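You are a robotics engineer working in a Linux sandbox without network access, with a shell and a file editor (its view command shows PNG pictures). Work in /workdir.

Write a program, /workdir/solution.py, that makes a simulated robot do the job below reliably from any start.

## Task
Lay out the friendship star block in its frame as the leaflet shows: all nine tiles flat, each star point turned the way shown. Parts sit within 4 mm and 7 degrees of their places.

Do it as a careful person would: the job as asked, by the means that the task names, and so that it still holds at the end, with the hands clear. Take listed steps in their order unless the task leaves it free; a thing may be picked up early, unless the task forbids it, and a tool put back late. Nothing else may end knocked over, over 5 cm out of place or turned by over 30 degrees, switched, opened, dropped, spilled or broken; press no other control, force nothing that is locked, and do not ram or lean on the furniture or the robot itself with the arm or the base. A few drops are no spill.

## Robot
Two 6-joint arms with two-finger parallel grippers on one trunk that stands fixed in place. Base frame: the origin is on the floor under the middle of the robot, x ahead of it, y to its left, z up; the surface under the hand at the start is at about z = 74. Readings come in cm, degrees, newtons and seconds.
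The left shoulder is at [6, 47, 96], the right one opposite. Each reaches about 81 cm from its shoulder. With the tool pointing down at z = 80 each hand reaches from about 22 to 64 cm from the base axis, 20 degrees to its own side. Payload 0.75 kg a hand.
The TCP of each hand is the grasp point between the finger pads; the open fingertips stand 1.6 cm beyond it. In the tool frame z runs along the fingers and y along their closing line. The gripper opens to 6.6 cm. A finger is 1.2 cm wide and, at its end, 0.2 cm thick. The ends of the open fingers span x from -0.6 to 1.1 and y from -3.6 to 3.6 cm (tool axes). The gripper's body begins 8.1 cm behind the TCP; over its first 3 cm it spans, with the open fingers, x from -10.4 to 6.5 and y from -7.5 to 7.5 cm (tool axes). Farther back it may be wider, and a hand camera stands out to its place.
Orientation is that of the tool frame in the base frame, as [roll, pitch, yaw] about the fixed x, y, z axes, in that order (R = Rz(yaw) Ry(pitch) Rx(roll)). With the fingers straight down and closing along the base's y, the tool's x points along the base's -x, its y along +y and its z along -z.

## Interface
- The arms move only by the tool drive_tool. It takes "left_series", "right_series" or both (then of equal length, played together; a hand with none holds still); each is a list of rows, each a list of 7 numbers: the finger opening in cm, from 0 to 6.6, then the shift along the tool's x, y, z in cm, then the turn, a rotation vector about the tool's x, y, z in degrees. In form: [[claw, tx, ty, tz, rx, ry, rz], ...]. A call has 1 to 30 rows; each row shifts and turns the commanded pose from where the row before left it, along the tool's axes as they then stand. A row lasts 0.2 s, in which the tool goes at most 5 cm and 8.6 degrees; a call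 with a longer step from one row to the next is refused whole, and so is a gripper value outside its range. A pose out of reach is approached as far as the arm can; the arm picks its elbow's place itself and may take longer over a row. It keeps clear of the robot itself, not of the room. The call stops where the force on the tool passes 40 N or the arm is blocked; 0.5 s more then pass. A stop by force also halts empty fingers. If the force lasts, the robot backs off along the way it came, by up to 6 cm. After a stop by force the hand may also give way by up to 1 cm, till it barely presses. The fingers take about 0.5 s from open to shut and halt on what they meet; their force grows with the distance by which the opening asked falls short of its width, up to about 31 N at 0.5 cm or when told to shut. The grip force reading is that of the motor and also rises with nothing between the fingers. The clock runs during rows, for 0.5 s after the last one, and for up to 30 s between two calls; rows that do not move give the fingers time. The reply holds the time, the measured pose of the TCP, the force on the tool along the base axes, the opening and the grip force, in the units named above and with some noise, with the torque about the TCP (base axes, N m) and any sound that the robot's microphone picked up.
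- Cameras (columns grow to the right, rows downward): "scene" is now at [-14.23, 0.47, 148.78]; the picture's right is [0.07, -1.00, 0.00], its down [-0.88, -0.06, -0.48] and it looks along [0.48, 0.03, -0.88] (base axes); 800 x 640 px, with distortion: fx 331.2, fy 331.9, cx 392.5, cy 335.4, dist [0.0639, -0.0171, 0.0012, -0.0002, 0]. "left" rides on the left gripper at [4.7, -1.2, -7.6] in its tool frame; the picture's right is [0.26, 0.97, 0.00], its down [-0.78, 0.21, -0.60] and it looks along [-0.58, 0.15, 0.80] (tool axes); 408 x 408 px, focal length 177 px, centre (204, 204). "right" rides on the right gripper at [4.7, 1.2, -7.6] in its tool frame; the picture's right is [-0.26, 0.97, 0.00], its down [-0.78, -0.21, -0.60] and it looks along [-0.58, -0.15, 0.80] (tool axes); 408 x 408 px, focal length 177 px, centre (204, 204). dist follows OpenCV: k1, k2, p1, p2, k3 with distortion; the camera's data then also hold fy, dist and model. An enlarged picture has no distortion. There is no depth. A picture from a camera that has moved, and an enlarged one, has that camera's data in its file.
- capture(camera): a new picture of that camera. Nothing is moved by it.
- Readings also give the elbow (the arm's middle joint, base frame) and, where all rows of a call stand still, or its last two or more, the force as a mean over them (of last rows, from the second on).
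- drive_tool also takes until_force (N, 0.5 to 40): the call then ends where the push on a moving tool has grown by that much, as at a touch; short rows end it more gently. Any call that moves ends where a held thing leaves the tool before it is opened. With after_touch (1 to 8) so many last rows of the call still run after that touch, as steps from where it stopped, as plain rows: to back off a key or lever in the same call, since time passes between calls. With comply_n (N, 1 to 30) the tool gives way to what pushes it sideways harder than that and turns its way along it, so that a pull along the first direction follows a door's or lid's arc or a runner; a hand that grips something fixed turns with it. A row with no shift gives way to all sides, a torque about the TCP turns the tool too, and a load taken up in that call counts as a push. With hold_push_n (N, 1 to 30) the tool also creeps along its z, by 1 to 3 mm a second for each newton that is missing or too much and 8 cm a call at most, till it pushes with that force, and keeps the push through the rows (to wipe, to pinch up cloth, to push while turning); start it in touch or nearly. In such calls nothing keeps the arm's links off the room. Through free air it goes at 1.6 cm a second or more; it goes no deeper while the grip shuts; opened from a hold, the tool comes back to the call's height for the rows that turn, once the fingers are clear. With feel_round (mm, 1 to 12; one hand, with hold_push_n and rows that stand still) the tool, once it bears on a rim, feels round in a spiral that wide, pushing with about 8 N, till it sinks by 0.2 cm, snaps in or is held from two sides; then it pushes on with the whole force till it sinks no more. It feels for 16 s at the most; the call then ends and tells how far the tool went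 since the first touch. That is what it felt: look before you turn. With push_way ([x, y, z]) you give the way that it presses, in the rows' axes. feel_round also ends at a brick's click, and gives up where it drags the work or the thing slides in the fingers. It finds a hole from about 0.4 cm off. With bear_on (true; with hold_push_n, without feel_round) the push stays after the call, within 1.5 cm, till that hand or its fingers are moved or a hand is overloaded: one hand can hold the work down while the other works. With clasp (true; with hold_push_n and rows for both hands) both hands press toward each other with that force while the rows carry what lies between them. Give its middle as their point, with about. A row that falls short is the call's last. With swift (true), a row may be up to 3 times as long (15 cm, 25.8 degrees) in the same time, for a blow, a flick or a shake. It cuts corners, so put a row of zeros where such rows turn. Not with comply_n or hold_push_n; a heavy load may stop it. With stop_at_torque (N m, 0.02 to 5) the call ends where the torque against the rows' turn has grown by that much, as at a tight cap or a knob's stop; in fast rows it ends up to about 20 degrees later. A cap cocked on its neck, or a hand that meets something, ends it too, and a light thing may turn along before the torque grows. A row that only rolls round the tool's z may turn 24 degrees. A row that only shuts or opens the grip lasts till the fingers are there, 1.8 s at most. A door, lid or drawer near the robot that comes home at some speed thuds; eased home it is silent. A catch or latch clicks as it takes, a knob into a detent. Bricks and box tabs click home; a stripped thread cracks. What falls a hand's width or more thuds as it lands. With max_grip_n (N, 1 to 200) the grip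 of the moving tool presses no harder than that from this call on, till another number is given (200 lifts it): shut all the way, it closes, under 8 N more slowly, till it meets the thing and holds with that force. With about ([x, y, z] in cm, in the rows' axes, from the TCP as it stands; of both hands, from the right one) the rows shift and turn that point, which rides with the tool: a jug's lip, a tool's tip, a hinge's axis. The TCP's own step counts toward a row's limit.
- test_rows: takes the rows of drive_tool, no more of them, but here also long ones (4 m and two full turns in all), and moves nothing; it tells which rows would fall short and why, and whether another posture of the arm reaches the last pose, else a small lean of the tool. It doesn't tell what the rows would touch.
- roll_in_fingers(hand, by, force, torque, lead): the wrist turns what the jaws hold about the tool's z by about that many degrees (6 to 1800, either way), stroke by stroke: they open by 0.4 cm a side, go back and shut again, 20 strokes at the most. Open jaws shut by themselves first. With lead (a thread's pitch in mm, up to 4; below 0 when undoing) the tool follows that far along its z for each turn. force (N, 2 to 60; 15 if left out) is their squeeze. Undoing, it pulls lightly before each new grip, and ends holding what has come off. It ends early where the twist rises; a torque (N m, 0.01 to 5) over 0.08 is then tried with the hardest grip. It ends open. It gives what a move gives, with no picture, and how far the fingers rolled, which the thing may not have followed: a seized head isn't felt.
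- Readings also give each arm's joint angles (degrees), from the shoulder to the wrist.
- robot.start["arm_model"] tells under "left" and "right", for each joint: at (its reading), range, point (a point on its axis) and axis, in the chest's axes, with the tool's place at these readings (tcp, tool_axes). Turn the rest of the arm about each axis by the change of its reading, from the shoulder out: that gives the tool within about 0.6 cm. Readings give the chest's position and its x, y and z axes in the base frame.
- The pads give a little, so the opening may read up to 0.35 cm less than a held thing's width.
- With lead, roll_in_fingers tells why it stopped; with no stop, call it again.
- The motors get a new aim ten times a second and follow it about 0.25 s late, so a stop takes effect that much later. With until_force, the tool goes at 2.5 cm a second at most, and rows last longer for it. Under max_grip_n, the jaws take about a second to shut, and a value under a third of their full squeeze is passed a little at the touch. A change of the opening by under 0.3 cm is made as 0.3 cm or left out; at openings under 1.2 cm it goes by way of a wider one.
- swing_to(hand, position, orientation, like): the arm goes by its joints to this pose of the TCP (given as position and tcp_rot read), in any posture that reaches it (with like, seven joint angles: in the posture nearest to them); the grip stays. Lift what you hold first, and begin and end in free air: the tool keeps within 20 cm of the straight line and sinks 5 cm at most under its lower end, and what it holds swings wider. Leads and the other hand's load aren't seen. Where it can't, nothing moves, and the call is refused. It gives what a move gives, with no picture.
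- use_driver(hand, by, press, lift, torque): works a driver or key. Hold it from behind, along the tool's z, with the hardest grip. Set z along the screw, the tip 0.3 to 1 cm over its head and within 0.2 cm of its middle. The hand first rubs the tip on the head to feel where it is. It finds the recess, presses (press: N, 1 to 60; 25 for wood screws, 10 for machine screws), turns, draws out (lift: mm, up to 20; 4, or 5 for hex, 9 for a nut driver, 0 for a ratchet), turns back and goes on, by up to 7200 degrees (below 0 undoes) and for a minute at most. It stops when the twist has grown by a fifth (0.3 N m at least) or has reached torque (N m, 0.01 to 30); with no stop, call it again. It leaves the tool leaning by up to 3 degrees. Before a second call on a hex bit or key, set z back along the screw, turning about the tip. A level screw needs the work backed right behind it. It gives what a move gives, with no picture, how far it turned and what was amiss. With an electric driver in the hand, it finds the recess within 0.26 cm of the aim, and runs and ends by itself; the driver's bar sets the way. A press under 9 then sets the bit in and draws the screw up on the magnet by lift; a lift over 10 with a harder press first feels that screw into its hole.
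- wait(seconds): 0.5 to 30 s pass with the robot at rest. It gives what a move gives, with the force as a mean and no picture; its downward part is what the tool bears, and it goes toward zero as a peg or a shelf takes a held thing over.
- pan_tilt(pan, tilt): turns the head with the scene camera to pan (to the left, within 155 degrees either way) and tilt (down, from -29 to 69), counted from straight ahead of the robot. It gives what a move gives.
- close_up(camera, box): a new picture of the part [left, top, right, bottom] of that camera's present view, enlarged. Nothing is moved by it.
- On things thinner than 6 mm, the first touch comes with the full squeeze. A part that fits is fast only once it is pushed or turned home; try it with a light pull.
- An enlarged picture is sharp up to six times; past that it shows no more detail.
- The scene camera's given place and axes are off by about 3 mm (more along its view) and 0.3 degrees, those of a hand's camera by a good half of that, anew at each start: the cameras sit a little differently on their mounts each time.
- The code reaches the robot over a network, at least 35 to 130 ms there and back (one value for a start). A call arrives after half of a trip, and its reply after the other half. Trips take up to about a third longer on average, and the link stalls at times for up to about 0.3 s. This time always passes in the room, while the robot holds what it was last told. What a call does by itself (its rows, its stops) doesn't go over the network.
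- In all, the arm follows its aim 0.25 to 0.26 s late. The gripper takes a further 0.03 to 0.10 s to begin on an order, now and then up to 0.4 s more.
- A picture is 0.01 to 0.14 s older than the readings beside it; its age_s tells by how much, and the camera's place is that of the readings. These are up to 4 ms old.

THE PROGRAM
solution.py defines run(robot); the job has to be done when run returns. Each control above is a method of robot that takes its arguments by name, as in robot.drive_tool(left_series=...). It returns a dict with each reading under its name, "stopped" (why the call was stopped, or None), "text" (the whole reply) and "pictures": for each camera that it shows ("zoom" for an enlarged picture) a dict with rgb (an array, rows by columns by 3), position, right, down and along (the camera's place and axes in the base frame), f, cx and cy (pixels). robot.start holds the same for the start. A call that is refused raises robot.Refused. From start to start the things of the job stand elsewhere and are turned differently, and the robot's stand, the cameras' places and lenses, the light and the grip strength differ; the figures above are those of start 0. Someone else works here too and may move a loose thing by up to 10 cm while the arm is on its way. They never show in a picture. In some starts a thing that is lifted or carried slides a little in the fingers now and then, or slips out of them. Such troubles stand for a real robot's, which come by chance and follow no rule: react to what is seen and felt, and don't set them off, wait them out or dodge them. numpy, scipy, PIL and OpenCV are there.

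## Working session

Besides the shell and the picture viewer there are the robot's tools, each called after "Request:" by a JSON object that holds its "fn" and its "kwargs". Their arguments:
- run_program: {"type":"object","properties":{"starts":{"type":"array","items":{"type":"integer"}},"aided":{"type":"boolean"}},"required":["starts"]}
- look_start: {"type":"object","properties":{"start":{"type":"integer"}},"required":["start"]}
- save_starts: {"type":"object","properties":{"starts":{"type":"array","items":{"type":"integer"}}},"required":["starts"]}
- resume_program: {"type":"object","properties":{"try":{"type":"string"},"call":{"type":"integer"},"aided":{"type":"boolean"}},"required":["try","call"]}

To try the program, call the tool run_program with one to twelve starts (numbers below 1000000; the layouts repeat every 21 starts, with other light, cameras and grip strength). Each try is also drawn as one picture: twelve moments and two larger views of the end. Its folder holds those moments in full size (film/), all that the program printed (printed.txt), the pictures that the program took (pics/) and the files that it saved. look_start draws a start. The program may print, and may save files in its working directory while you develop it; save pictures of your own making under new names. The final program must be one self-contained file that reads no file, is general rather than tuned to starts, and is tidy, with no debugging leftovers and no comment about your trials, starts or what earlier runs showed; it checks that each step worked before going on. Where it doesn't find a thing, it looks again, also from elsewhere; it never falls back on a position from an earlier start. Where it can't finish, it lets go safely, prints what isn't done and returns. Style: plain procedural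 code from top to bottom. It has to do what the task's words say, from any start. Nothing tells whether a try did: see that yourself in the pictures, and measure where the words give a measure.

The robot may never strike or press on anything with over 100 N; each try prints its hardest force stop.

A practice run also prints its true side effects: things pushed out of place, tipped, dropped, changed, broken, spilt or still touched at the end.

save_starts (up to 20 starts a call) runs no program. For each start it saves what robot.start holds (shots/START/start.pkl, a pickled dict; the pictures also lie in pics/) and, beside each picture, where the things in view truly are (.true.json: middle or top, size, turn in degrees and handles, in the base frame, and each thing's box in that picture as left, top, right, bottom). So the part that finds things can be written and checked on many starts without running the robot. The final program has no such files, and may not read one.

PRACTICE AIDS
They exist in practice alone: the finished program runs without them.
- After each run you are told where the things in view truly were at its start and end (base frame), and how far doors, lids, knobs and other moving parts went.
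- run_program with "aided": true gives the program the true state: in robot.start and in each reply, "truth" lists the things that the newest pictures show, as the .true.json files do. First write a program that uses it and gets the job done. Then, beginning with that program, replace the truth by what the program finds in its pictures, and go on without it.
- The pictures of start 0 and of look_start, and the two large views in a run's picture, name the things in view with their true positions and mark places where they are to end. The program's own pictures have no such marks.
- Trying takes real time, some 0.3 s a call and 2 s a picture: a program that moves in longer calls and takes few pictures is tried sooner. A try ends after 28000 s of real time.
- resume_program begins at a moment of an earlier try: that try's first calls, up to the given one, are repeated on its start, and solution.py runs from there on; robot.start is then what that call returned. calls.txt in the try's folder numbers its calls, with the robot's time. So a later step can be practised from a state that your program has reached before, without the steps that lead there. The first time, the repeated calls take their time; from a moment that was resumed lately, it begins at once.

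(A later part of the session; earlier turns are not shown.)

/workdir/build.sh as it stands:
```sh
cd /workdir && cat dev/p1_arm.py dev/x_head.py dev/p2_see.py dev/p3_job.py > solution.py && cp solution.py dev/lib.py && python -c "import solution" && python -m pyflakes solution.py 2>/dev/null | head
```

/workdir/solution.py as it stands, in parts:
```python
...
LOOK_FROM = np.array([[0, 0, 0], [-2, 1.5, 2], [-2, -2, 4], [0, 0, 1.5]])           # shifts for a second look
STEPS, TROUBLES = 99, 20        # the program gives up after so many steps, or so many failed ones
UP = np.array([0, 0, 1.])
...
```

View /workdir/runs/032_start7008/film.png

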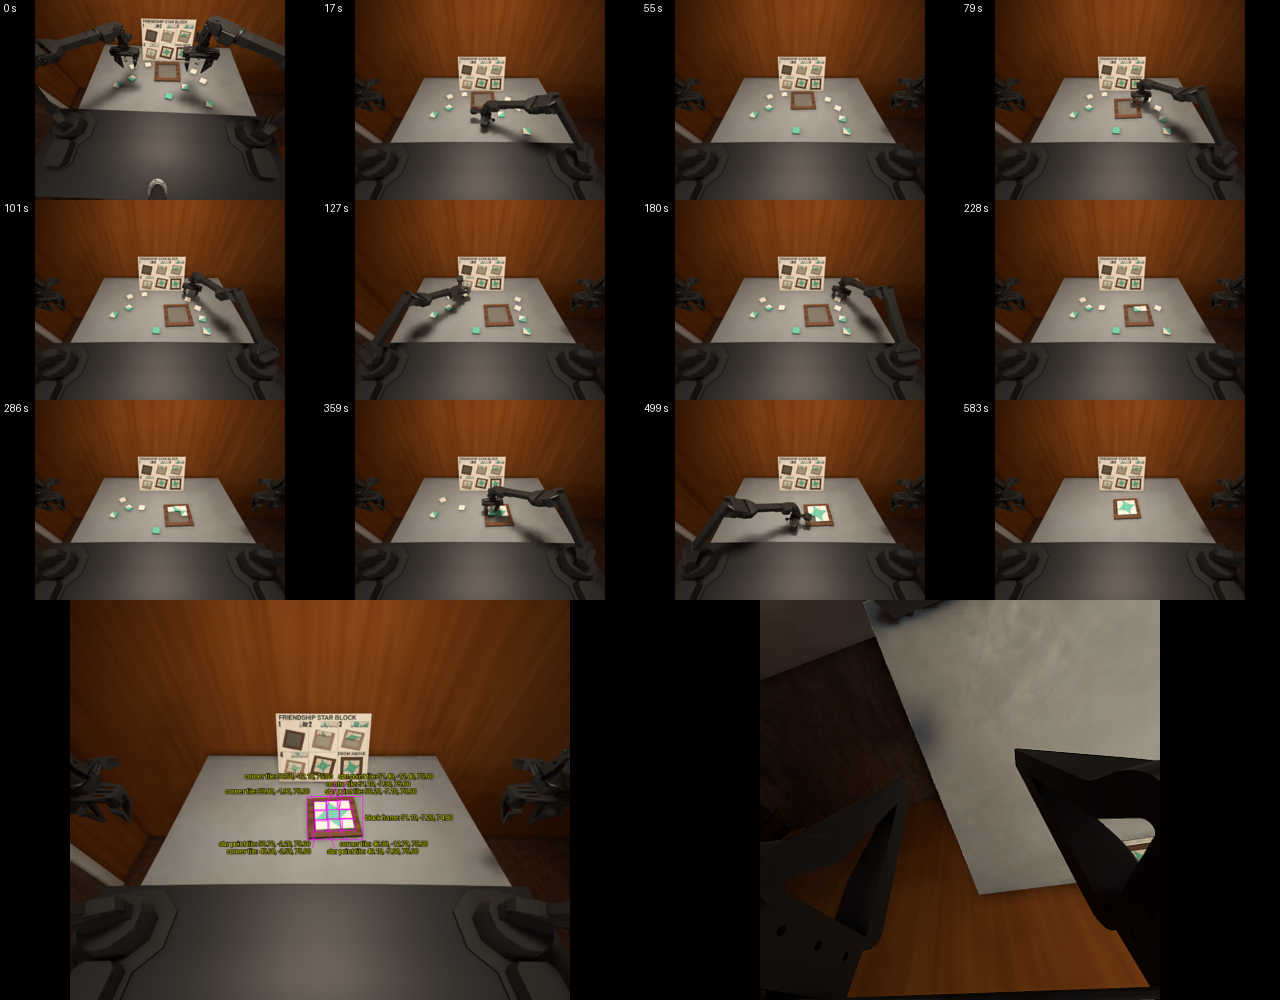

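```bash
cd /workdir && sed -n 43,75p runs/032_start7008/calls.txt; ls runs/032_start7008/pics | grep png | sed -n 12,26p; cat runs/032_start7008/printed.txt; python - <<'EOF'
import glob, cv2, numpy as np
fs = sorted(glob.glob('runs/032_start7008/pics/*.png'))
fs = [f for f in fs if 50 <= int(f.split('/')[-1].split('_')[0]) <= 85][:8]
ims = []
for f in fs:
    im = cv2.resize(cv2.imread(f), (440, 380))
    cv2.putText(im, f.split('/')[-1], (5, 20), 0, .6, (0, 255, 255), 2)
    ims.append(im)
while len(ims) < 8: ims.append(np.zeros_like(ims[0]))
cv2.imwrite('tmp/c7008.png', np.vstack([np.hstack(ims[:4]), np.hstack(ims[4:])]))
EOF
```

```text
43 55.7 s close_up
44 56.4 s close_up
45 62.0 s drive_tool
46 62.1 s capture
47 63.3 s drive_tool
48 64.3 s drive_tool
49 65.5 s drive_tool
50 66.3 s drive_tool
51 67.5 s drive_tool
52 68.9 s drive_tool
53 72.3 s drive_tool
54 73.1 s swing_to
55 73.2 s close_up
56 73.9 s close_up
57 79.3 s drive_tool
58 79.4 s capture
59 81.3 s drive_tool
60 82.3 s drive_tool
61 83.5 s drive_tool
62 85.2 s drive_tool
63 89.2 s drive_tool
64 90.6 s drive_tool
65 92.0 s drive_tool
66 94.8 s drive_tool
67 95.6 s swing_to
68 95.7 s close_up
69 96.3 s close_up
70 101.4 s drive_tool
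71 101.5 s capture
72 102.5 s drive_tool
73 103.6 s drive_tool
74 104.6 s drive_tool
75 105.4 s drive_tool
035_right.png
052_zoom.png
053_zoom.png
056_right.png
067_zoom.png
068_zoom.png
071_right.png
084_zoom.png
085_zoom.png
088_right.png
107_zoom.png
108_zoom.png
111_left.png
128_zoom.png
129_zoom.png
Trouble: the hand does not come down where it should
The block is laid: all nine tiles lie flat in the frame as the leaflet shows.
```

View /workdir/tmp/c7008.png

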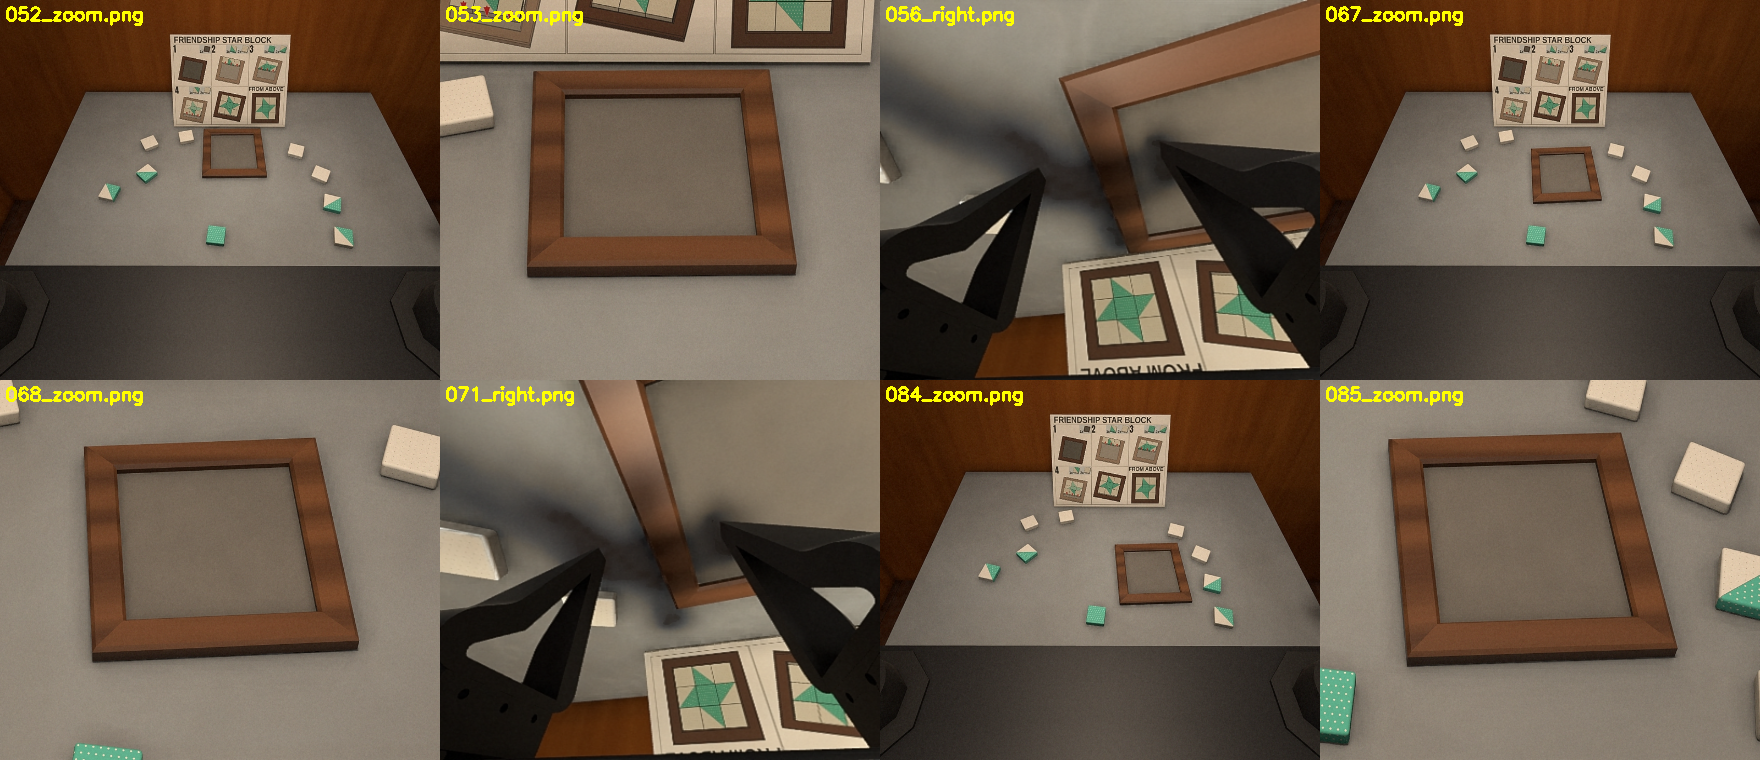

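```bash
cd /workdir && python - <<'EOF'
import glob, cv2, numpy as np
ims = []
for s in range(7000, 7012):
    fs = sorted(glob.glob(f'runs/032_start{s}/pics/*_zoom.png'), key=lambda f: int(f.split('/')[-1].split('_')[0]))
    im = cv2.imread(fs[-2]); h, w = im.shape[:2]
    im = cv2.resize(im[:int(.72 * h), int(.28 * w):int(.76 * w)], (400, 480), interpolation=cv2.INTER_CUBIC)
    cv2.putText(im, str(s), (5, 22), 0, .7, (0, 255, 255), 2)
    ims.append(im)
cv2.imwrite('tmp/ends032.png', np.vstack([np.hstack(ims[k:k + 4]) for k in (0, 4, 8)]))

fs = sorted(glob.glob('runs/032_start7000/pics/*_zoom.png'), key=lambda f: int(f.split('/')[-1].split('_')[0]))[1::2]
ims = []
for f in fs:
    im = cv2.imread(f); h, w = im.shape[:2]
    im = cv2.resize(im[int(.2 * h):int(.78 * h), int(.15 * w):int(.88 * w)], (360, 230))
    cv2.putText(im, f.split('/')[-1][:-9], (5, 20), 0, .6, (0, 255, 255), 2)
    ims.append(im)
while len(ims) % 5: ims.append(np.zeros_like(ims[0]))
cv2.imwrite('tmp/seq7000.png', np.vstack([np.hstack(ims[k:k + 5]) for k in range(0, len(ims), 5)]))
EOF
```

```text
(no output)
```

View /workdir/tmp/ends032.png

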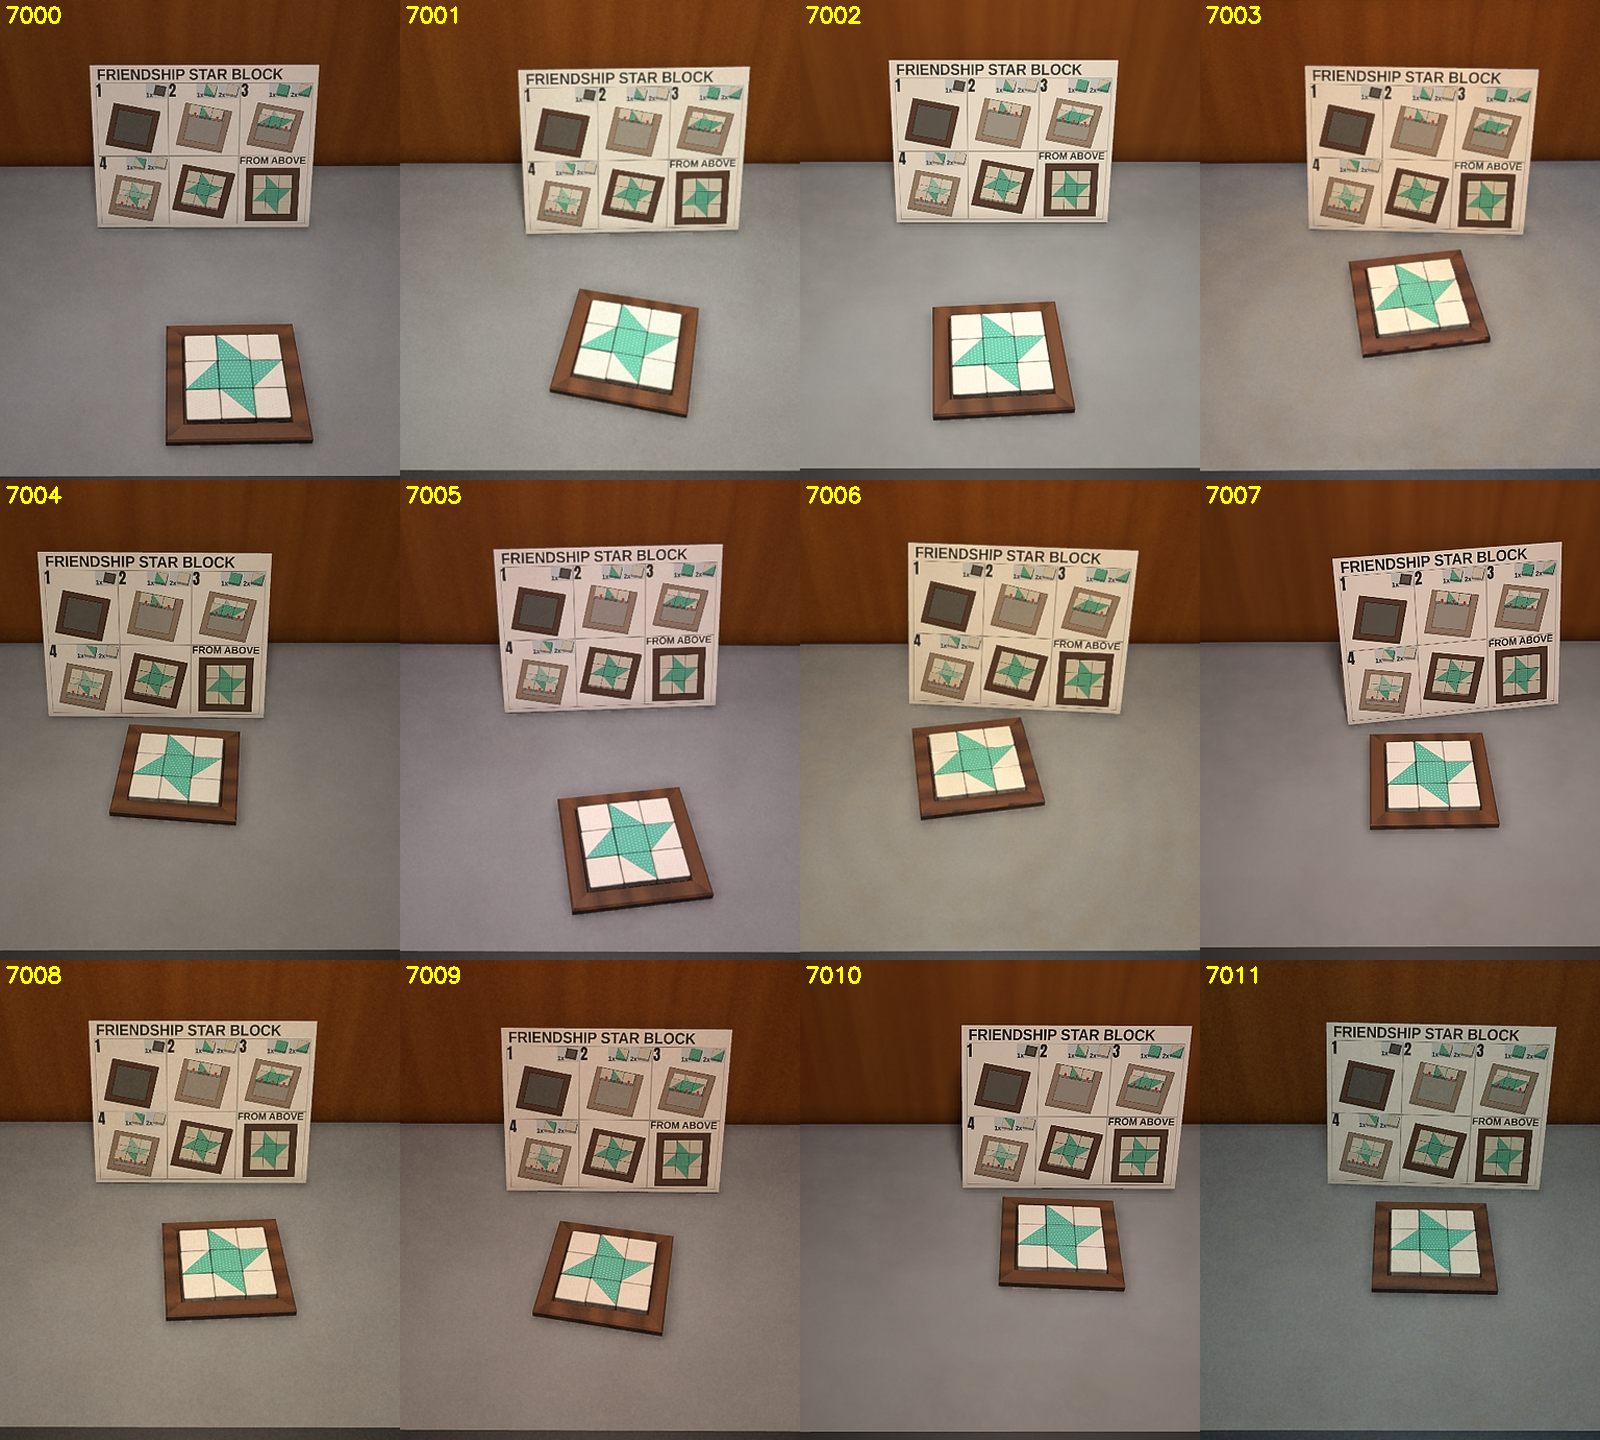

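View /workdir/tmp/seq7000.png

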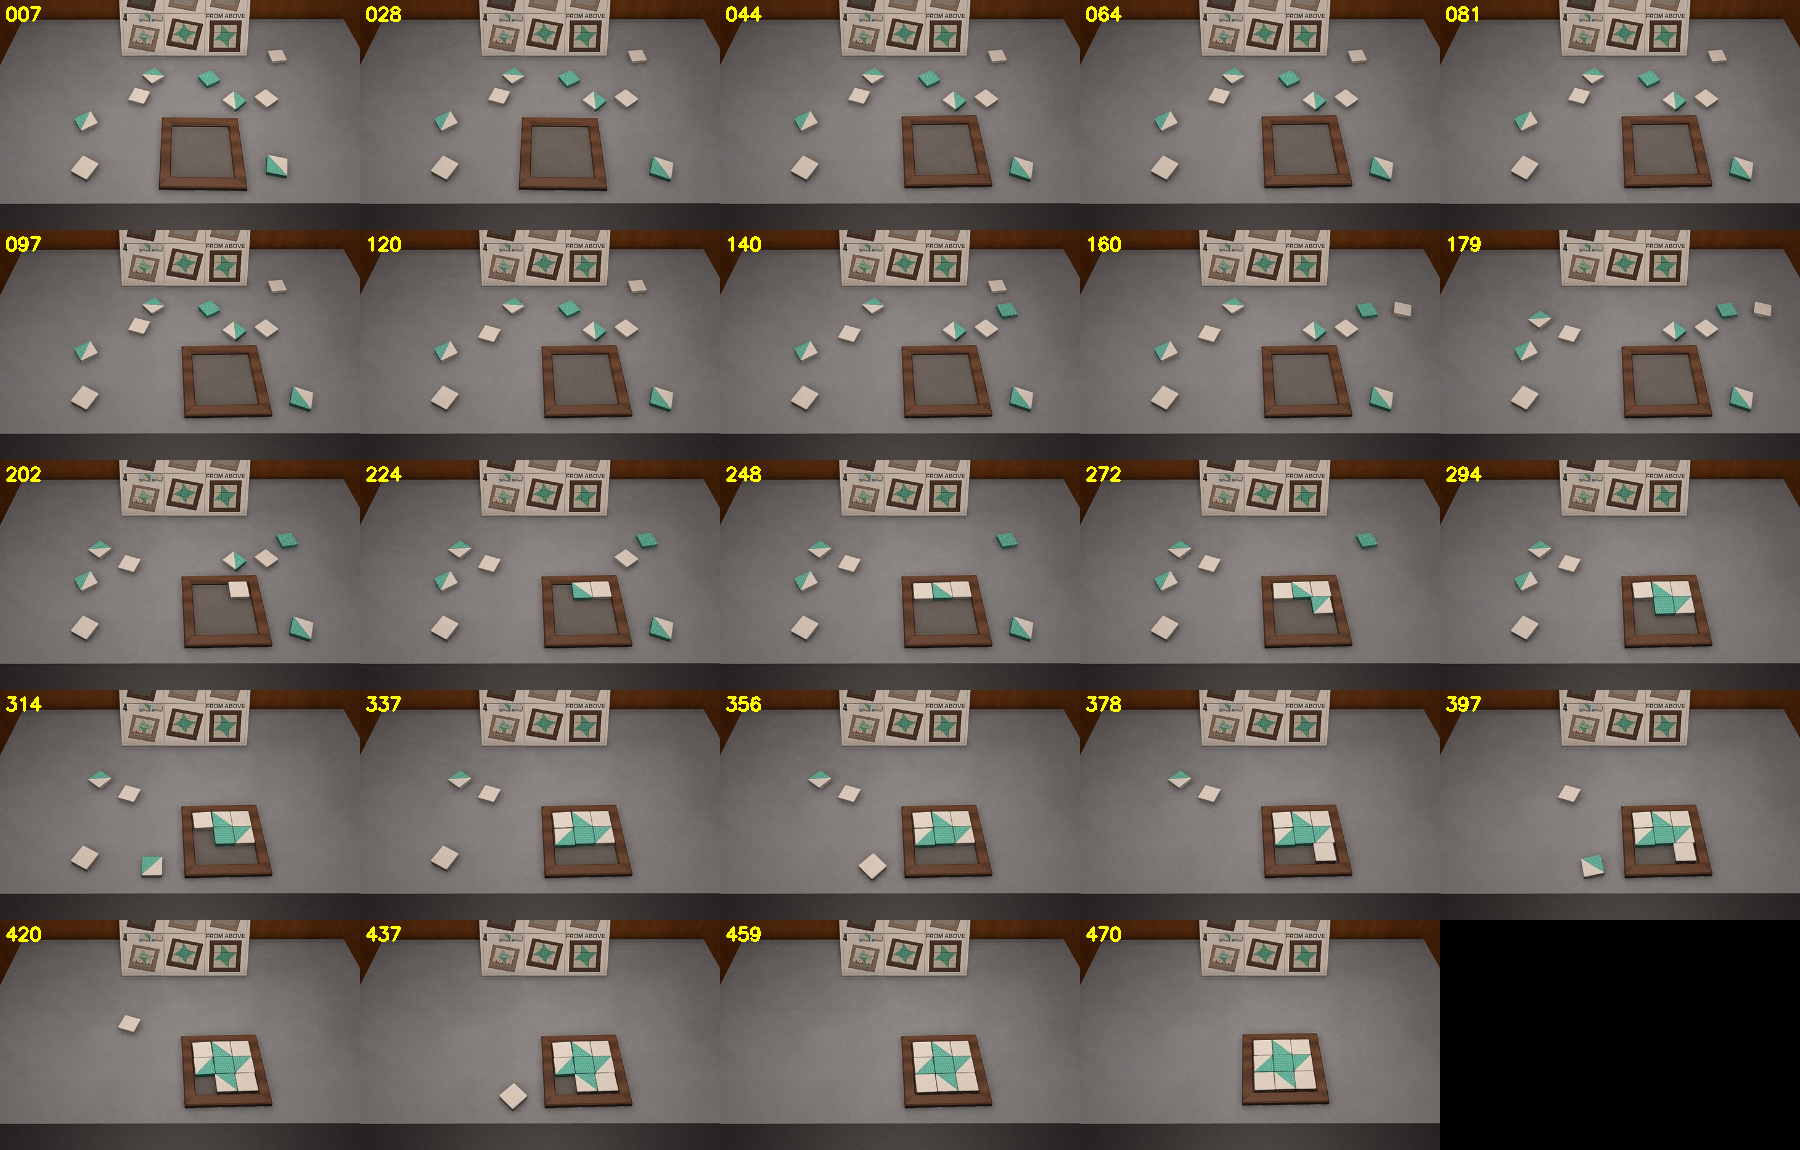

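```bash
cd /workdir && sed -n 36,105p runs/032_start7000/calls.txt | paste - - - -; ls runs/032_start7000/pics | grep png | sed -n 12,30p | paste -s; cat dev/x_head.py | head -80; grep -n "DEV" dev/p3_job.py | head -40
```

```text
36 53.1 s close_up	37 53.8 s close_up	38 59.3 s drive_tool	39 59.5 s capture
40 60.7 s drive_tool	41 60.8 s capture	42 61.7 s drive_tool	43 62.7 s drive_tool
44 64.0 s drive_tool	45 65.0 s drive_tool	46 66.0 s drive_tool	47 66.8 s drive_tool
48 68.1 s drive_tool	49 69.7 s drive_tool	50 73.4 s drive_tool	51 74.2 s swing_to
52 74.4 s close_up	53 75.1 s close_up	54 80.9 s drive_tool	55 81.0 s capture
56 82.2 s drive_tool	57 82.3 s capture	58 83.4 s drive_tool	59 84.4 s drive_tool
60 85.4 s drive_tool	61 86.2 s drive_tool	62 87.5 s drive_tool	63 88.9 s drive_tool
64 92.5 s drive_tool	65 93.4 s swing_to	66 93.5 s close_up	67 94.2 s close_up
68 99.8 s drive_tool	69 99.9 s capture	70 101.2 s drive_tool	71 101.3 s capture
72 102.2 s drive_tool	73 103.4 s drive_tool	74 104.4 s drive_tool	75 105.7 s drive_tool
76 107.1 s drive_tool	77 110.8 s drive_tool	78 111.6 s swing_to	79 111.7 s close_up
80 112.4 s close_up	81 117.8 s drive_tool	82 118.0 s capture	83 119.1 s drive_tool
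84 119.2 s capture	85 120.1 s drive_tool	86 121.1 s drive_tool	87 122.1 s drive_tool
88 123.0 s drive_tool	89 124.4 s drive_tool	90 125.6 s drive_tool	91 126.9 s drive_tool
92 127.9 s drive_tool	93 128.9 s drive_tool	94 129.7 s drive_tool	95 131.2 s drive_tool
96 132.8 s drive_tool	97 136.3 s drive_tool	98 137.2 s swing_to	99 137.3 s close_up
100 138.1 s close_up	101 144.0 s drive_tool	102 144.1 s capture	103 145.5 s drive_tool
104 146.5 s drive_tool	105 147.5 s drive_tool		
044_zoom.png	045_zoom.png	049_left.png	051_left.png	064_zoom.png	065_zoom.png	068_left.png	070_left.png	081_zoom.png	082_zoom.png	085_left.png	087_left.png	097_zoom.png	098_zoom.png	101_left.png	103_left.png	120_zoom.png	121_zoom.png	124_right.png
import pickle, builtins, io  # DEV
LOG = []  # DEV
OUT = io.StringIO()  # DEV
np.set_printoptions(precision=2, suppress=True, linewidth=200)  # DEV
def print(*a):  # DEV
    builtins.print(*a, file=OUT)  # DEV
    if str(a[0])[:3] in ('Tro', 'The', 'END', 'Not'): builtins.print(*a)  # DEV
def dev_survey(robot, job):  # DEV
    f = job['frame']  # DEV
    print('survey', job['shift'][:2], f[0][:2], '%.1f' % yaw_of(f[1]), len(job['tiles']), ' | '.join('%s %s %.2f %.2f y%.1f t%.1f%s' % (str(t['kind'])[:2], t['rest'][0], *local(f, t['pose'][0])[:2], wrap(yaw_of(f[1].T @ t['pose'][1]), 90), t['dbg'][2], ' s%.2f %.2f' % (t['dbg'][0], t['dbg'][1].min()) if t['dbg'][0] < .93 or t['dbg'][1].min() < .7 else '') for t in sorted(job['tiles'], key=lambda t: (-round(local(f, t['pose'][0])[0] / 5), local(f, t['pose'][0])[1])) if t['rest'] != 'table'))  # DEV
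    open('log.txt', 'w').write(OUT.getvalue())  # DEV
def dev_end(robot, job):  # DEV
    print('END laid', job['laid'])  # DEV
    open('log.txt', 'w').write(OUT.getvalue())  # DEV
    for e in LOG:  # DEV
        for p in e:  # DEV
            if isinstance(p, dict) and 'rgb' in p and p['rgb'].ndim == 3: p['rgb'] = cv2.imencode('.jpg', p['rgb'], [1, 97, cv2.IMWRITE_JPEG_SAMPLING_FACTOR, cv2.IMWRITE_JPEG_SAMPLING_FACTOR_444])[1]  # DEV
    pickle.dump(LOG, open('log.pkl', 'wb'))  # DEV
DROPS = False  # DEV
DONE = set()  # DEV
def dev_drop(robot, job, arm, slot, slots):  # DEV
    key = tuple(slot['index'])  # DEV
    if not DROPS or key in DONE: return  # DEV
    DONE.add(key)  # DEV
    rng = np.random.default_rng(int(abs(job['frame'][0][0]) * 1000))  # DEV
    near = [t for t in job['untouched'] if reach(arm, t['pose'][0]) < 54 and (t['rest'] == 'floor' or key[0] == 0)]  # DEV
    if not near: return  # DEV
    p = near[rng.integers(len(near))]['pose'][0] + np.r_[rng.uniform(-3.5, 3.5, 2), 0]  # DEV
    R = compose(tool(arm), arm['held'])[1]  # DEV
    pose = at_height(p, CARRY + 1), spin(rng.uniform(-25, 25)) @ R  # DEV
    if not reachable(arm, holding(arm, pose)): return  # DEV
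    carry(robot, arm, [pose])  # DEV
    grip(robot, arm, OPEN)  # DEV
    tr = robot.capture(camera='scene').get('truth')  # DEV
    tr = tr['things'] if isinstance(tr, dict) else tr  # DEV
    t = min([t for t in tr if 'tile' in t['name']], key=lambda t: norm(np.array(t['centre']) - at_height(p, 79)))  # DEV
    print('DROP', key, p, t['centre'], t['yaw'] % 90, t['tilt'], 'shift', job['shift'])  # DEV
    raise Trouble('test drop')  # DEV
RIDES = False  # DEV
TRIED = {}  # DEV
def dev_ride(robot, job, arm, slot, pose, snug, entry):  # DEV
    key = tuple(slot['index'])  # DEV
    if not RIDES or key == (2, 2) or key in TRIED: return  # DEV
    TRIED[key] = 1  # DEV
    rng = np.random.default_rng(int(abs(job['frame'][0][0]) * 1000))  # DEV
    at = entry - rng.uniform(0, 1.2, 2) * rng.integers(0, 2, 2)  # DEV
    h = rng.uniform(1.8, 5)  # DEV
    if RIDES == 2:  # DEV
        at = snug - np.array([.4 if key[0] < 2 else .1, .4 if key[1] < 2 else .1]); at[1 if key[1] < 2 and (key[0] == 2 or rng.random() < .6) else 0] -= rng.uniform(1.5, 3); h = 1.9  # DEV
    p, R = pose(at, h)  # DEV
    carry(robot, arm, [(p, spin(rng.uniform(-6, 6)) @ R)], 1.5)  # DEV
    grip(robot, arm, OPEN)  # DEV
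    print('RIDE', key, at - snug, h)  # DEV
    raise Trouble('test')  # DEV
BLOCKS = 0  # DEV
COUNT = []  # DEV
def dev_block(job, arm, tile, goal):  # DEV
    COUNT.append(1)  # DEV
    near = [t for t in job['untouched'] if t['rest'] == 'table' and 30 < reach(arm, t['pose'][0]) < 53]  # DEV
    if not BLOCKS or len(COUNT) % 2 == 0 or len(COUNT) > 8 or not near: return goal  # DEV
    rng = np.random.default_rng(int(abs(goal[0] + job['frame'][0][0]) * 1000))  # DEV
    t = min(near, key=lambda t: norm(t['pose'][0] - goal))  # DEV
    goal = t['pose'][0] + spin(rng.uniform(0, 360)) @ [rng.uniform(1, 6), 0, 0]  # DEV
    print('BLOCK', t['pose'][0], goal)  # DEV
    return goal  # DEV
50:    tile['dbg'] = score, np.ones(4), tilt_of(R), turn_vector(R @ spin(-yaw_of(R))), p[2]  # DEV
94:    print('stray', place, [(t['kind'], '%.2f' % t['score'], t['pose'][0]) for t in new(fitted)[:2]])  # DEV
107:    print('settled', tile['kind'], tile['rest'], tile['pose'][0], turn_vector(tile['pose'][1] @ spin(-yaw_of(tile['pose'][1]))), '%.1f' % wrap(yaw_of(tile['pose'][1]), 90), 'score %.2f' % tile['score'])  # DEV
133:        dev_survey(robot, job)  # DEV
153:    LOG.append(('look', dict(arm), picture))  # DEV
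173:    print('   see', thing['kind'], roll, there, shares, pose[0] - thing['pose'][0], '%.1f' % yaw_of(pose[1] @ thing['pose'][1].T), 'change', x + change)  # DEV
182:    LOG.append(('see', dict(thing)))  # DEV
187:    print('   bias', there, arm['bias'], np.sqrt(np.diag(arm['cov'])))  # DEV
196:    print('   held', shares, pose[0], pose[0] - arm['held'][0], turn_vector(pose[1] @ arm['held'][1].T), arm['width'])  # DEV
297:    print('   route', points[0], [p[:2] for p, _ in poses], points[1])  # DEV
343:        print('   lower', attempt, miss, 'trim %.2f' % arm['trim'])  # DEV
350:                print('      sank', miss)  # DEV
393:    print('   grip', arm['width'], tool(arm)[0] - pose[0])  # DEV
462:                print('shift', arm['hand'], tile['kind'], tile['pose'][0], 'to', goal, 'cost %.1f' % options[0][0], tile is wanted)  # DEV
464:                goal = dev_block(job, arm, tile, goal)  # DEV
477:    print('pull', job['frame'][0], path[-1][0], hold[0])  # DEV
499:    print('   pushed', local(frame['pose'], tool(arm)[0]) - tip - way)  # DEV
510:    print('push back', way, axis)  # DEV
582:    print('lay', slot['index'], tile['kind'], tile['pose'][0], 'entry', entry - snug, hemmed)  # DEV
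585:    dev_drop(robot, job, arm, slot, slots)  # DEV
594:    dev_ride(robot, job, arm, slot, pose, snug, entry)  # DEV
604:        print('   slid', off, 'height %.2f depth %.2f' % (p[2] - FLOOR - THICK, depth), 'tilt', turn_vector(relative(pose(aim, 0), compose(tool(arm), arm['held']))[1]))  # DEV
633:            print('nudge', *nudge)  # DEV
709:    dev_end(robot, job)  # DEV
```

```bash
cd /workdir && sh build.sh && sed -i 's/^STEPS, TROUBLES = 99, 20/STEPS, TROUBLES = 7, 20/' solution.py && grep -n "^STEPS" solution.py
```

```text
40:STEPS, TROUBLES = 7, 20        # the program gives up after so many steps, or so many failed ones
```

Request:
{"fn": "run_program", "kwargs": {"starts": [7000], "aided": true}}

```text
start 7000: the program ran to its end; ended at 195 s after 135 calls; force stops 0; side effects: none; picture: runs/033_start7000/film.png
truly, at the start (base frame, cm): block frame middle [35.7, -7.1, 74.8], turned 89.0 degrees; corner tile middle [30.7, 22.3, 74.8], turned -119.0 degrees; star point tile middle [63.1, 6.5, 74.8], turned 130.0 degrees; corner tile middle [72.2, -34.4, 74.8], turned 95.0 degrees; star point tile middle [52.7, -17.8, 74.8], turned 43.0 degrees; centre tile middle [61.9, -11.0, 74.8], turned 121.0 degrees; star point tile middle [31.2, -25.8, 74.8], turned -103.0 degrees; corner tile middle [53.5, -27.3, 74.8], turned -142.0 degrees; star point tile middle [45.3, 24.6, 74.8], turned -147.0 degrees; corner tile middle [54.5, 10.3, 74.8], turned -110.0 degrees
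truly, at the end (base frame, cm): block frame middle [36.7, -12.7, 74.8], turned 91.0 degrees; corner tile middle [30.7, 22.3, 74.8], turned -119.0 degrees; star point tile middle [57.6, 22.3, 74.8], turned 138.0 degrees; corner tile middle [41.9, -17.5, 75.6], turned 91.0 degrees; star point tile middle [52.7, -17.8, 74.8], turned 43.0 degrees; centre tile middle [43.1, -31.2, 74.8], turned 82.0 degrees; star point tile middle [30.5, -31.7, 74.8], turned -111.0 degrees; corner tile middle [53.5, -27.3, 74.8], turned -142.0 degrees; star point tile middle [45.3, 24.6, 74.8], turned -147.0 degrees; corner tile middle [51.4, 13.0, 74.8], turned -109.0 degrees
Not done: 9 of the nine tiles are not in their places.
END laid 0
```

```bash
cd /workdir && cp dev/final_v3.py solution.py && md5sum solution.py && ls runs/033_start7000 && grep -v "^   route\|^   held" runs/033_start7000/log.txt | cut -c1-170 | head -90
```

```text
c96a726cab32bec91a5a74228ffafe33  solution.py
calls.txt
film
film.png
log.pkl
log.txt
pics
printed.txt
solution.py
   calibrated left [ 4.73 -1.19 -7.89] [ 4.73 -1.19 -7.89] [1. 1. 1. 1.]
   calibrated right [ 4.55  1.44 -7.57] [ 4.55  1.44 -7.57] [0.94 1.   1.   1.  ]
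star {1: np.float64(0.97858302963598), -1: np.float64(0.8574342861859862)}
survey [0. 0.] [34.93 -7.3 ] -1.0 9 
shift right point [ 30.35 -26.1   75.6 ] to [ 30.  -32.   75.6] cost 0.2 True
   calibrated right [ 4.57  1.42 -7.56] [ 4.57  1.42 -7.56] [1.   0.94 1.   1.  ]
   see point 0 True [1.   0.94 1.   0.89] [ 0.37  0.04 -0.  ] 0.3 change [0.01 0.03 0.11 0.96 0.81 0.67]
   see point -4 True [1.   0.94 1.   0.72] [ 0.16  0.17 -0.  ] 1.0 change [-0.09  0.03  0.1   1.89  1.05 -1.43]
   see point 4 True [1.   1.   1.   0.89] [ 0.57 -0.09 -0.  ] -0.4 change [ 0.1  -0.    0.1   0.02  0.7   2.91]
   see point -8 True [1.   0.72 0.72 0.56] [0.06 0.36 0.  ] 1.4 change [-0.15  0.05  0.13  2.74  0.96 -4.38]
   see point 8 False [0.67 0.11 0.56 0.06] [0.48 1.83 0.  ] 0.1 change [-0.15  0.5   0.83 -1.93  5.2   8.42]
   see point -12 False [0.33 0.39 0.28 0.22] [0.4  0.04 0.  ] 0.1 change [  0.02   0.05   0.13   0.74   1.   -11.7 ]
   see point 12 False [1.   0.17 0.56 0.  ] [0.36 1.38 0.  ] -0.1 change [-0.1   0.53  0.74 -1.82  4.4  11.99]
   bias True [0.01 0.03 0.11 0.96 0.81 0.67] [0.42 0.35 0.52 1.57 1.59 1.74]
   lower 0 [0.14 0.07 0.15] trim -0.06
      sank [0.12 0.05 0.03]
   grip 4.98 [ 0.09  0.02 -0.01]
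   lower 0 [0.09 0.14 0.18] trim -0.04
survey [0.18 0.02] [35.12 -7.28] -1.0 9 
pull [35.12 -7.28 74.  ] [ 37. -14.  74.] [-9.19  0.25  0.92]
   calibrated right [ 4.57  1.42 -7.56] [ 4.57  1.42 -7.56] [0.78 1.   0.94 1.  ]
   see frame 0 True [0.42 1.   0.91 0.   1.   1.   0.92 1.  ] [ 0.68  0.28 -0.  ] 0.2 change [ 0.1  -0.08  0.11 -0.71 -1.52  0.97]
   see frame -4 True [0.42 1.   0.91 0.   1.   1.   0.92 1.  ] [ 0.75  0.5  -0.  ] 1.7 change [-0.01 -0.09  0.14 -0.66 -1.56 -0.73]
   see frame 4 True [0.42 1.   0.91 0.   0.95 1.   0.92 1.  ] [ 0.6   0.06 -0.  ] -1.3 change [ 0.21 -0.06  0.08 -0.76 -1.49  2.67]
   see frame -8 True [0.42 1.   0.91 0.   1.   1.   0.92 1.  ] [ 0.82  0.73 -0.  ] 3.3 change [-0.13 -0.11  0.17 -0.61 -1.58 -2.44]
   see frame 8 True [0.42 0.96 0.91 0.   0.95 1.   0.92 1.  ] [ 0.51 -0.17 -0.  ] -2.8 change [ 0.32 -0.04  0.05 -0.81 -1.46  4.37]
   see frame -12 True [0.   0.88 0.39 0.   0.7  1.   0.44 0.34] [ 0.21  0.78 -0.  ] 3.4 change [-0.29 -0.27  0.01  0.28 -0.25 -6.69]
   see frame 12 True [0.42 0.96 0.91 0.   0.95 1.   0.92 1.  ] [ 0.42 -0.39 -0.  ] -4.4 change [ 0.43 -0.02  0.02 -0.86 -1.43  6.06]
   bias True [ 0.11 -0.04  0.22  0.22 -0.74  1.63] [0.4  0.28 0.51 0.24 0.64 1.  ]
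   lower 0 [0.18 0.09 0.21] trim -0.10
      sank [ 0.19  0.09 -0.05]
   grip 2.81 [ 0.06  0.09 -0.1 ]
survey [0.52 0.16] [ 36.38 -12.79] 1.1 9 
shift left corner [54.09 10.21 75.6 ] to [51.  13.  75.6] cost 0.4 True
   calibrated left [ 4.73 -1.19 -7.89] [ 4.67 -1.21 -7.94] [0.94 1.   1.   0.78]
   see corner 0 True [1.   0.94 0.67 0.83] [ 0.2  -0.12  0.  ] 0.8 change [ 0.08  0.69  0.39  0.03  1.78 -2.02]
   see corner -4 True [1. 1. 1. 1.] [ 0.07 -0.18  0.  ] 0.2 change [-0.01  0.69  0.39  0.3   1.95 -4.4 ]
   see corner 4 False [0.39 0.28 0.44 0.22] [ 0.49 -0.17  0.  ] 0.2 change [0.06 0.38 0.25 0.53 1.75 3.56]
   see corner -8 True [1. 1. 1. 1.] [ 0.08 -0.24  0.  ] -0.7 change [-0.1   0.69  0.39  0.43  1.85 -6.26]
   see corner 8 False [0.28 0.33 0.28 0.28] [ 0.61 -0.12  0.  ] 0.1 change [0.08 0.2  0.17 0.78 1.78 7.84]
   see corner -12 False [0.44 0.44 0.33 0.39] [ 0.31 -0.41  0.  ] -0.5 change [ -0.09   0.5    0.31   0.04   1.68 -10.63]
   see corner 12 False [0.17 0.39 0.17 0.17] [ 0.6  -0.05  0.  ] 0.0 change [ 0.09  0.25  0.19  1.05  1.64 11.97]
   bias True [-0.01  0.69  0.39  0.3   1.95 -4.4 ] [0.42 0.29 0.54 1.53 1.38 1.55]
   calibrated left [ 4.73 -1.19 -7.89] [ 4.78 -1.19 -7.87] [0.94 1.   1.   1.  ]
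   see corner 0 False [0. 1. 1. 0.] [-0.65  0.15 -0.  ] 0.1 change [-0.04  0.03 -0.02 -0.26 -0.56 -0.09]
   bias False [ 0.    0.68  0.39  0.27  1.9  -4.2 ] [0.41 0.3  0.52 1.5  1.36 1.52]
   lower 0 [-0.14  0.19  0.55] trim 0.28
      sank [ 0.18 -0.02  0.42]
      sank [ 0.05  0.1  -0.16]
   grip 4.98 [ 0.06  0.07 -0.32]
   lower 0 [-0.21  0.21 -0.46] trim -0.21
survey [0.56 0.07] [ 36.41 -12.88] 1.1 9 
shift right corner [ 71.8  -34.55  75.6 ] to [ 61.  -35.   75.6] cost 1.2 True
   see corner 0 True [1.   1.   0.44 1.  ] [ 0.51  0.24 -0.  ] 0.2 change [-0.05 -0.05 -0.01 -0.01  0.05  0.08]
   bias True [ 0.03 -0.08  0.17  0.21 -0.68  1.67] [0.4  0.29 0.55 0.28 0.63 0.91]
   lower 0 [0.16 0.06 0.65] trim -0.02
      sank [0.12 0.02 0.07]
   grip 4.98 [ 0.15 -0.01  0.04]
   lower 0 [-0.05  0.01 -0.19] trim -0.26
survey [0.81 0.19] [ 36.66 -12.77] 1.1 9 
shift right centre [ 61.74 -11.08  75.6 ] to [ 43.  -31.   75.6] cost 1.2 True
   see centre 0 True [1.   0.94 0.33 1.  ] [0.23 0.11 0.  ] 0.1 change [0.01 0.   0.02 0.   0.03 0.06]
   bias True [ 0.03 -0.07  0.17  0.21 -0.64  1.7 ] [0.37 0.28 0.52 0.32 0.61 0.83]
   lower 0 [-0.2   0.   -0.09] trim 0.02
   grip 4.98 [ 0.07  0.09 -0.04]
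   lower 0 [ 0.06 -0.06  0.21] trim -0.07
survey [0.93 0.24] [ 36.78 -12.71] 1.1 9 
shift left point [62.99  6.51 75.6 ] to [57.  23.  75.6] cost 1.9 True
   see point 0 False [0.   0.   0.11 0.83] [-0.67  0.54 -0.  ] 0.2 change [ 0.01  0.03 -0.07  0.14 -0.93 -0.3 ]
   bias False [ 0.01  0.68  0.39  0.24  1.86 -4.01] [0.4  0.3  0.51 1.47 1.36 1.51]
   see point 0 True [0.94 0.   1.   1.  ] [-0.37  0.2  -0.  ] 0.3 change [-0.02 -0.08 -0.13  0.37 -0.97 -0.34]
   bias True [-0.01  0.59  0.25  0.59  0.84 -4.17] [0.36 0.3  0.49 1.13 0.99 1.26]
   see point 0 False [0.   0.   0.56 0.89] [-0.09  0.03 -0.  ] 0.2 change [ 0.01 -0.   -0.01 -0.05 -0.07 -0.14]
   bias False [ 0.    0.58  0.25  0.52  0.84 -4.04] [0.36 0.32 0.49 1.12 0.99 1.25]
   lower 0 [-0.15 -0.02  0.05] trim -0.03
   grip 4.94 [-0.17 -0.15  0.08]
   lower 0 [-0.16 -0.02  0.16] trim 0.03
survey [0.74 0.34] [ 36.59 -12.61] 1.1 9 
lay [0 0] corner [ 60.86 -35.04  75.6 ] entry [-0.6 -0.6] False
   see corner 0 True [1. 1. 1. 1.] [ 0.16 -0.02  0.  ] 0.3 change [-0.    0.02  0.04 -0.01  0.06  0.08]
   bias True [ 0.03 -0.03  0.19  0.2  -0.57  1.76] [0.36 0.27 0.5  0.35 0.6  0.78]
   lower 0 [ 0.01 -0.    0.27] trim 0.05
      sank [-0.07 -0.03 -0.06]
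   grip 4.98 [ 0.1   0.03 -0.07]
   see frame 0 True [1. 1. 0. 1. 0. 1. 1. 1.] [ 0.18 -0.06  0.  ] 0.0 change [ 0.04 -0.    0.01 -0.04 -0.05  0.03]
   bias True [ 0.06 -0.03  0.18  0.17 -0.61  1.77] [0.37 0.27 0.49 0.25 0.38 0.71]
   lower 0 [-0.02  0.01 -0.08] trim -0.15
   see frame 0 True [0.84 0.   0.   0.9  0.   0.   0.   1.  ] [-0.03 -0.05  0.  ] 0.2 change [-0.01  0.01 -0.01 -0.01 -0.03  0.06]
   bias True [ 0.05 -0.01  0.15  0.16 -0.63  1.81] [0.35 0.26 0.47 0.28 0.38 0.66]
   slid [-0.18 -0.41] height 0.07 depth 0.82 tilt [ 0.18 -0.39  0.01]
```

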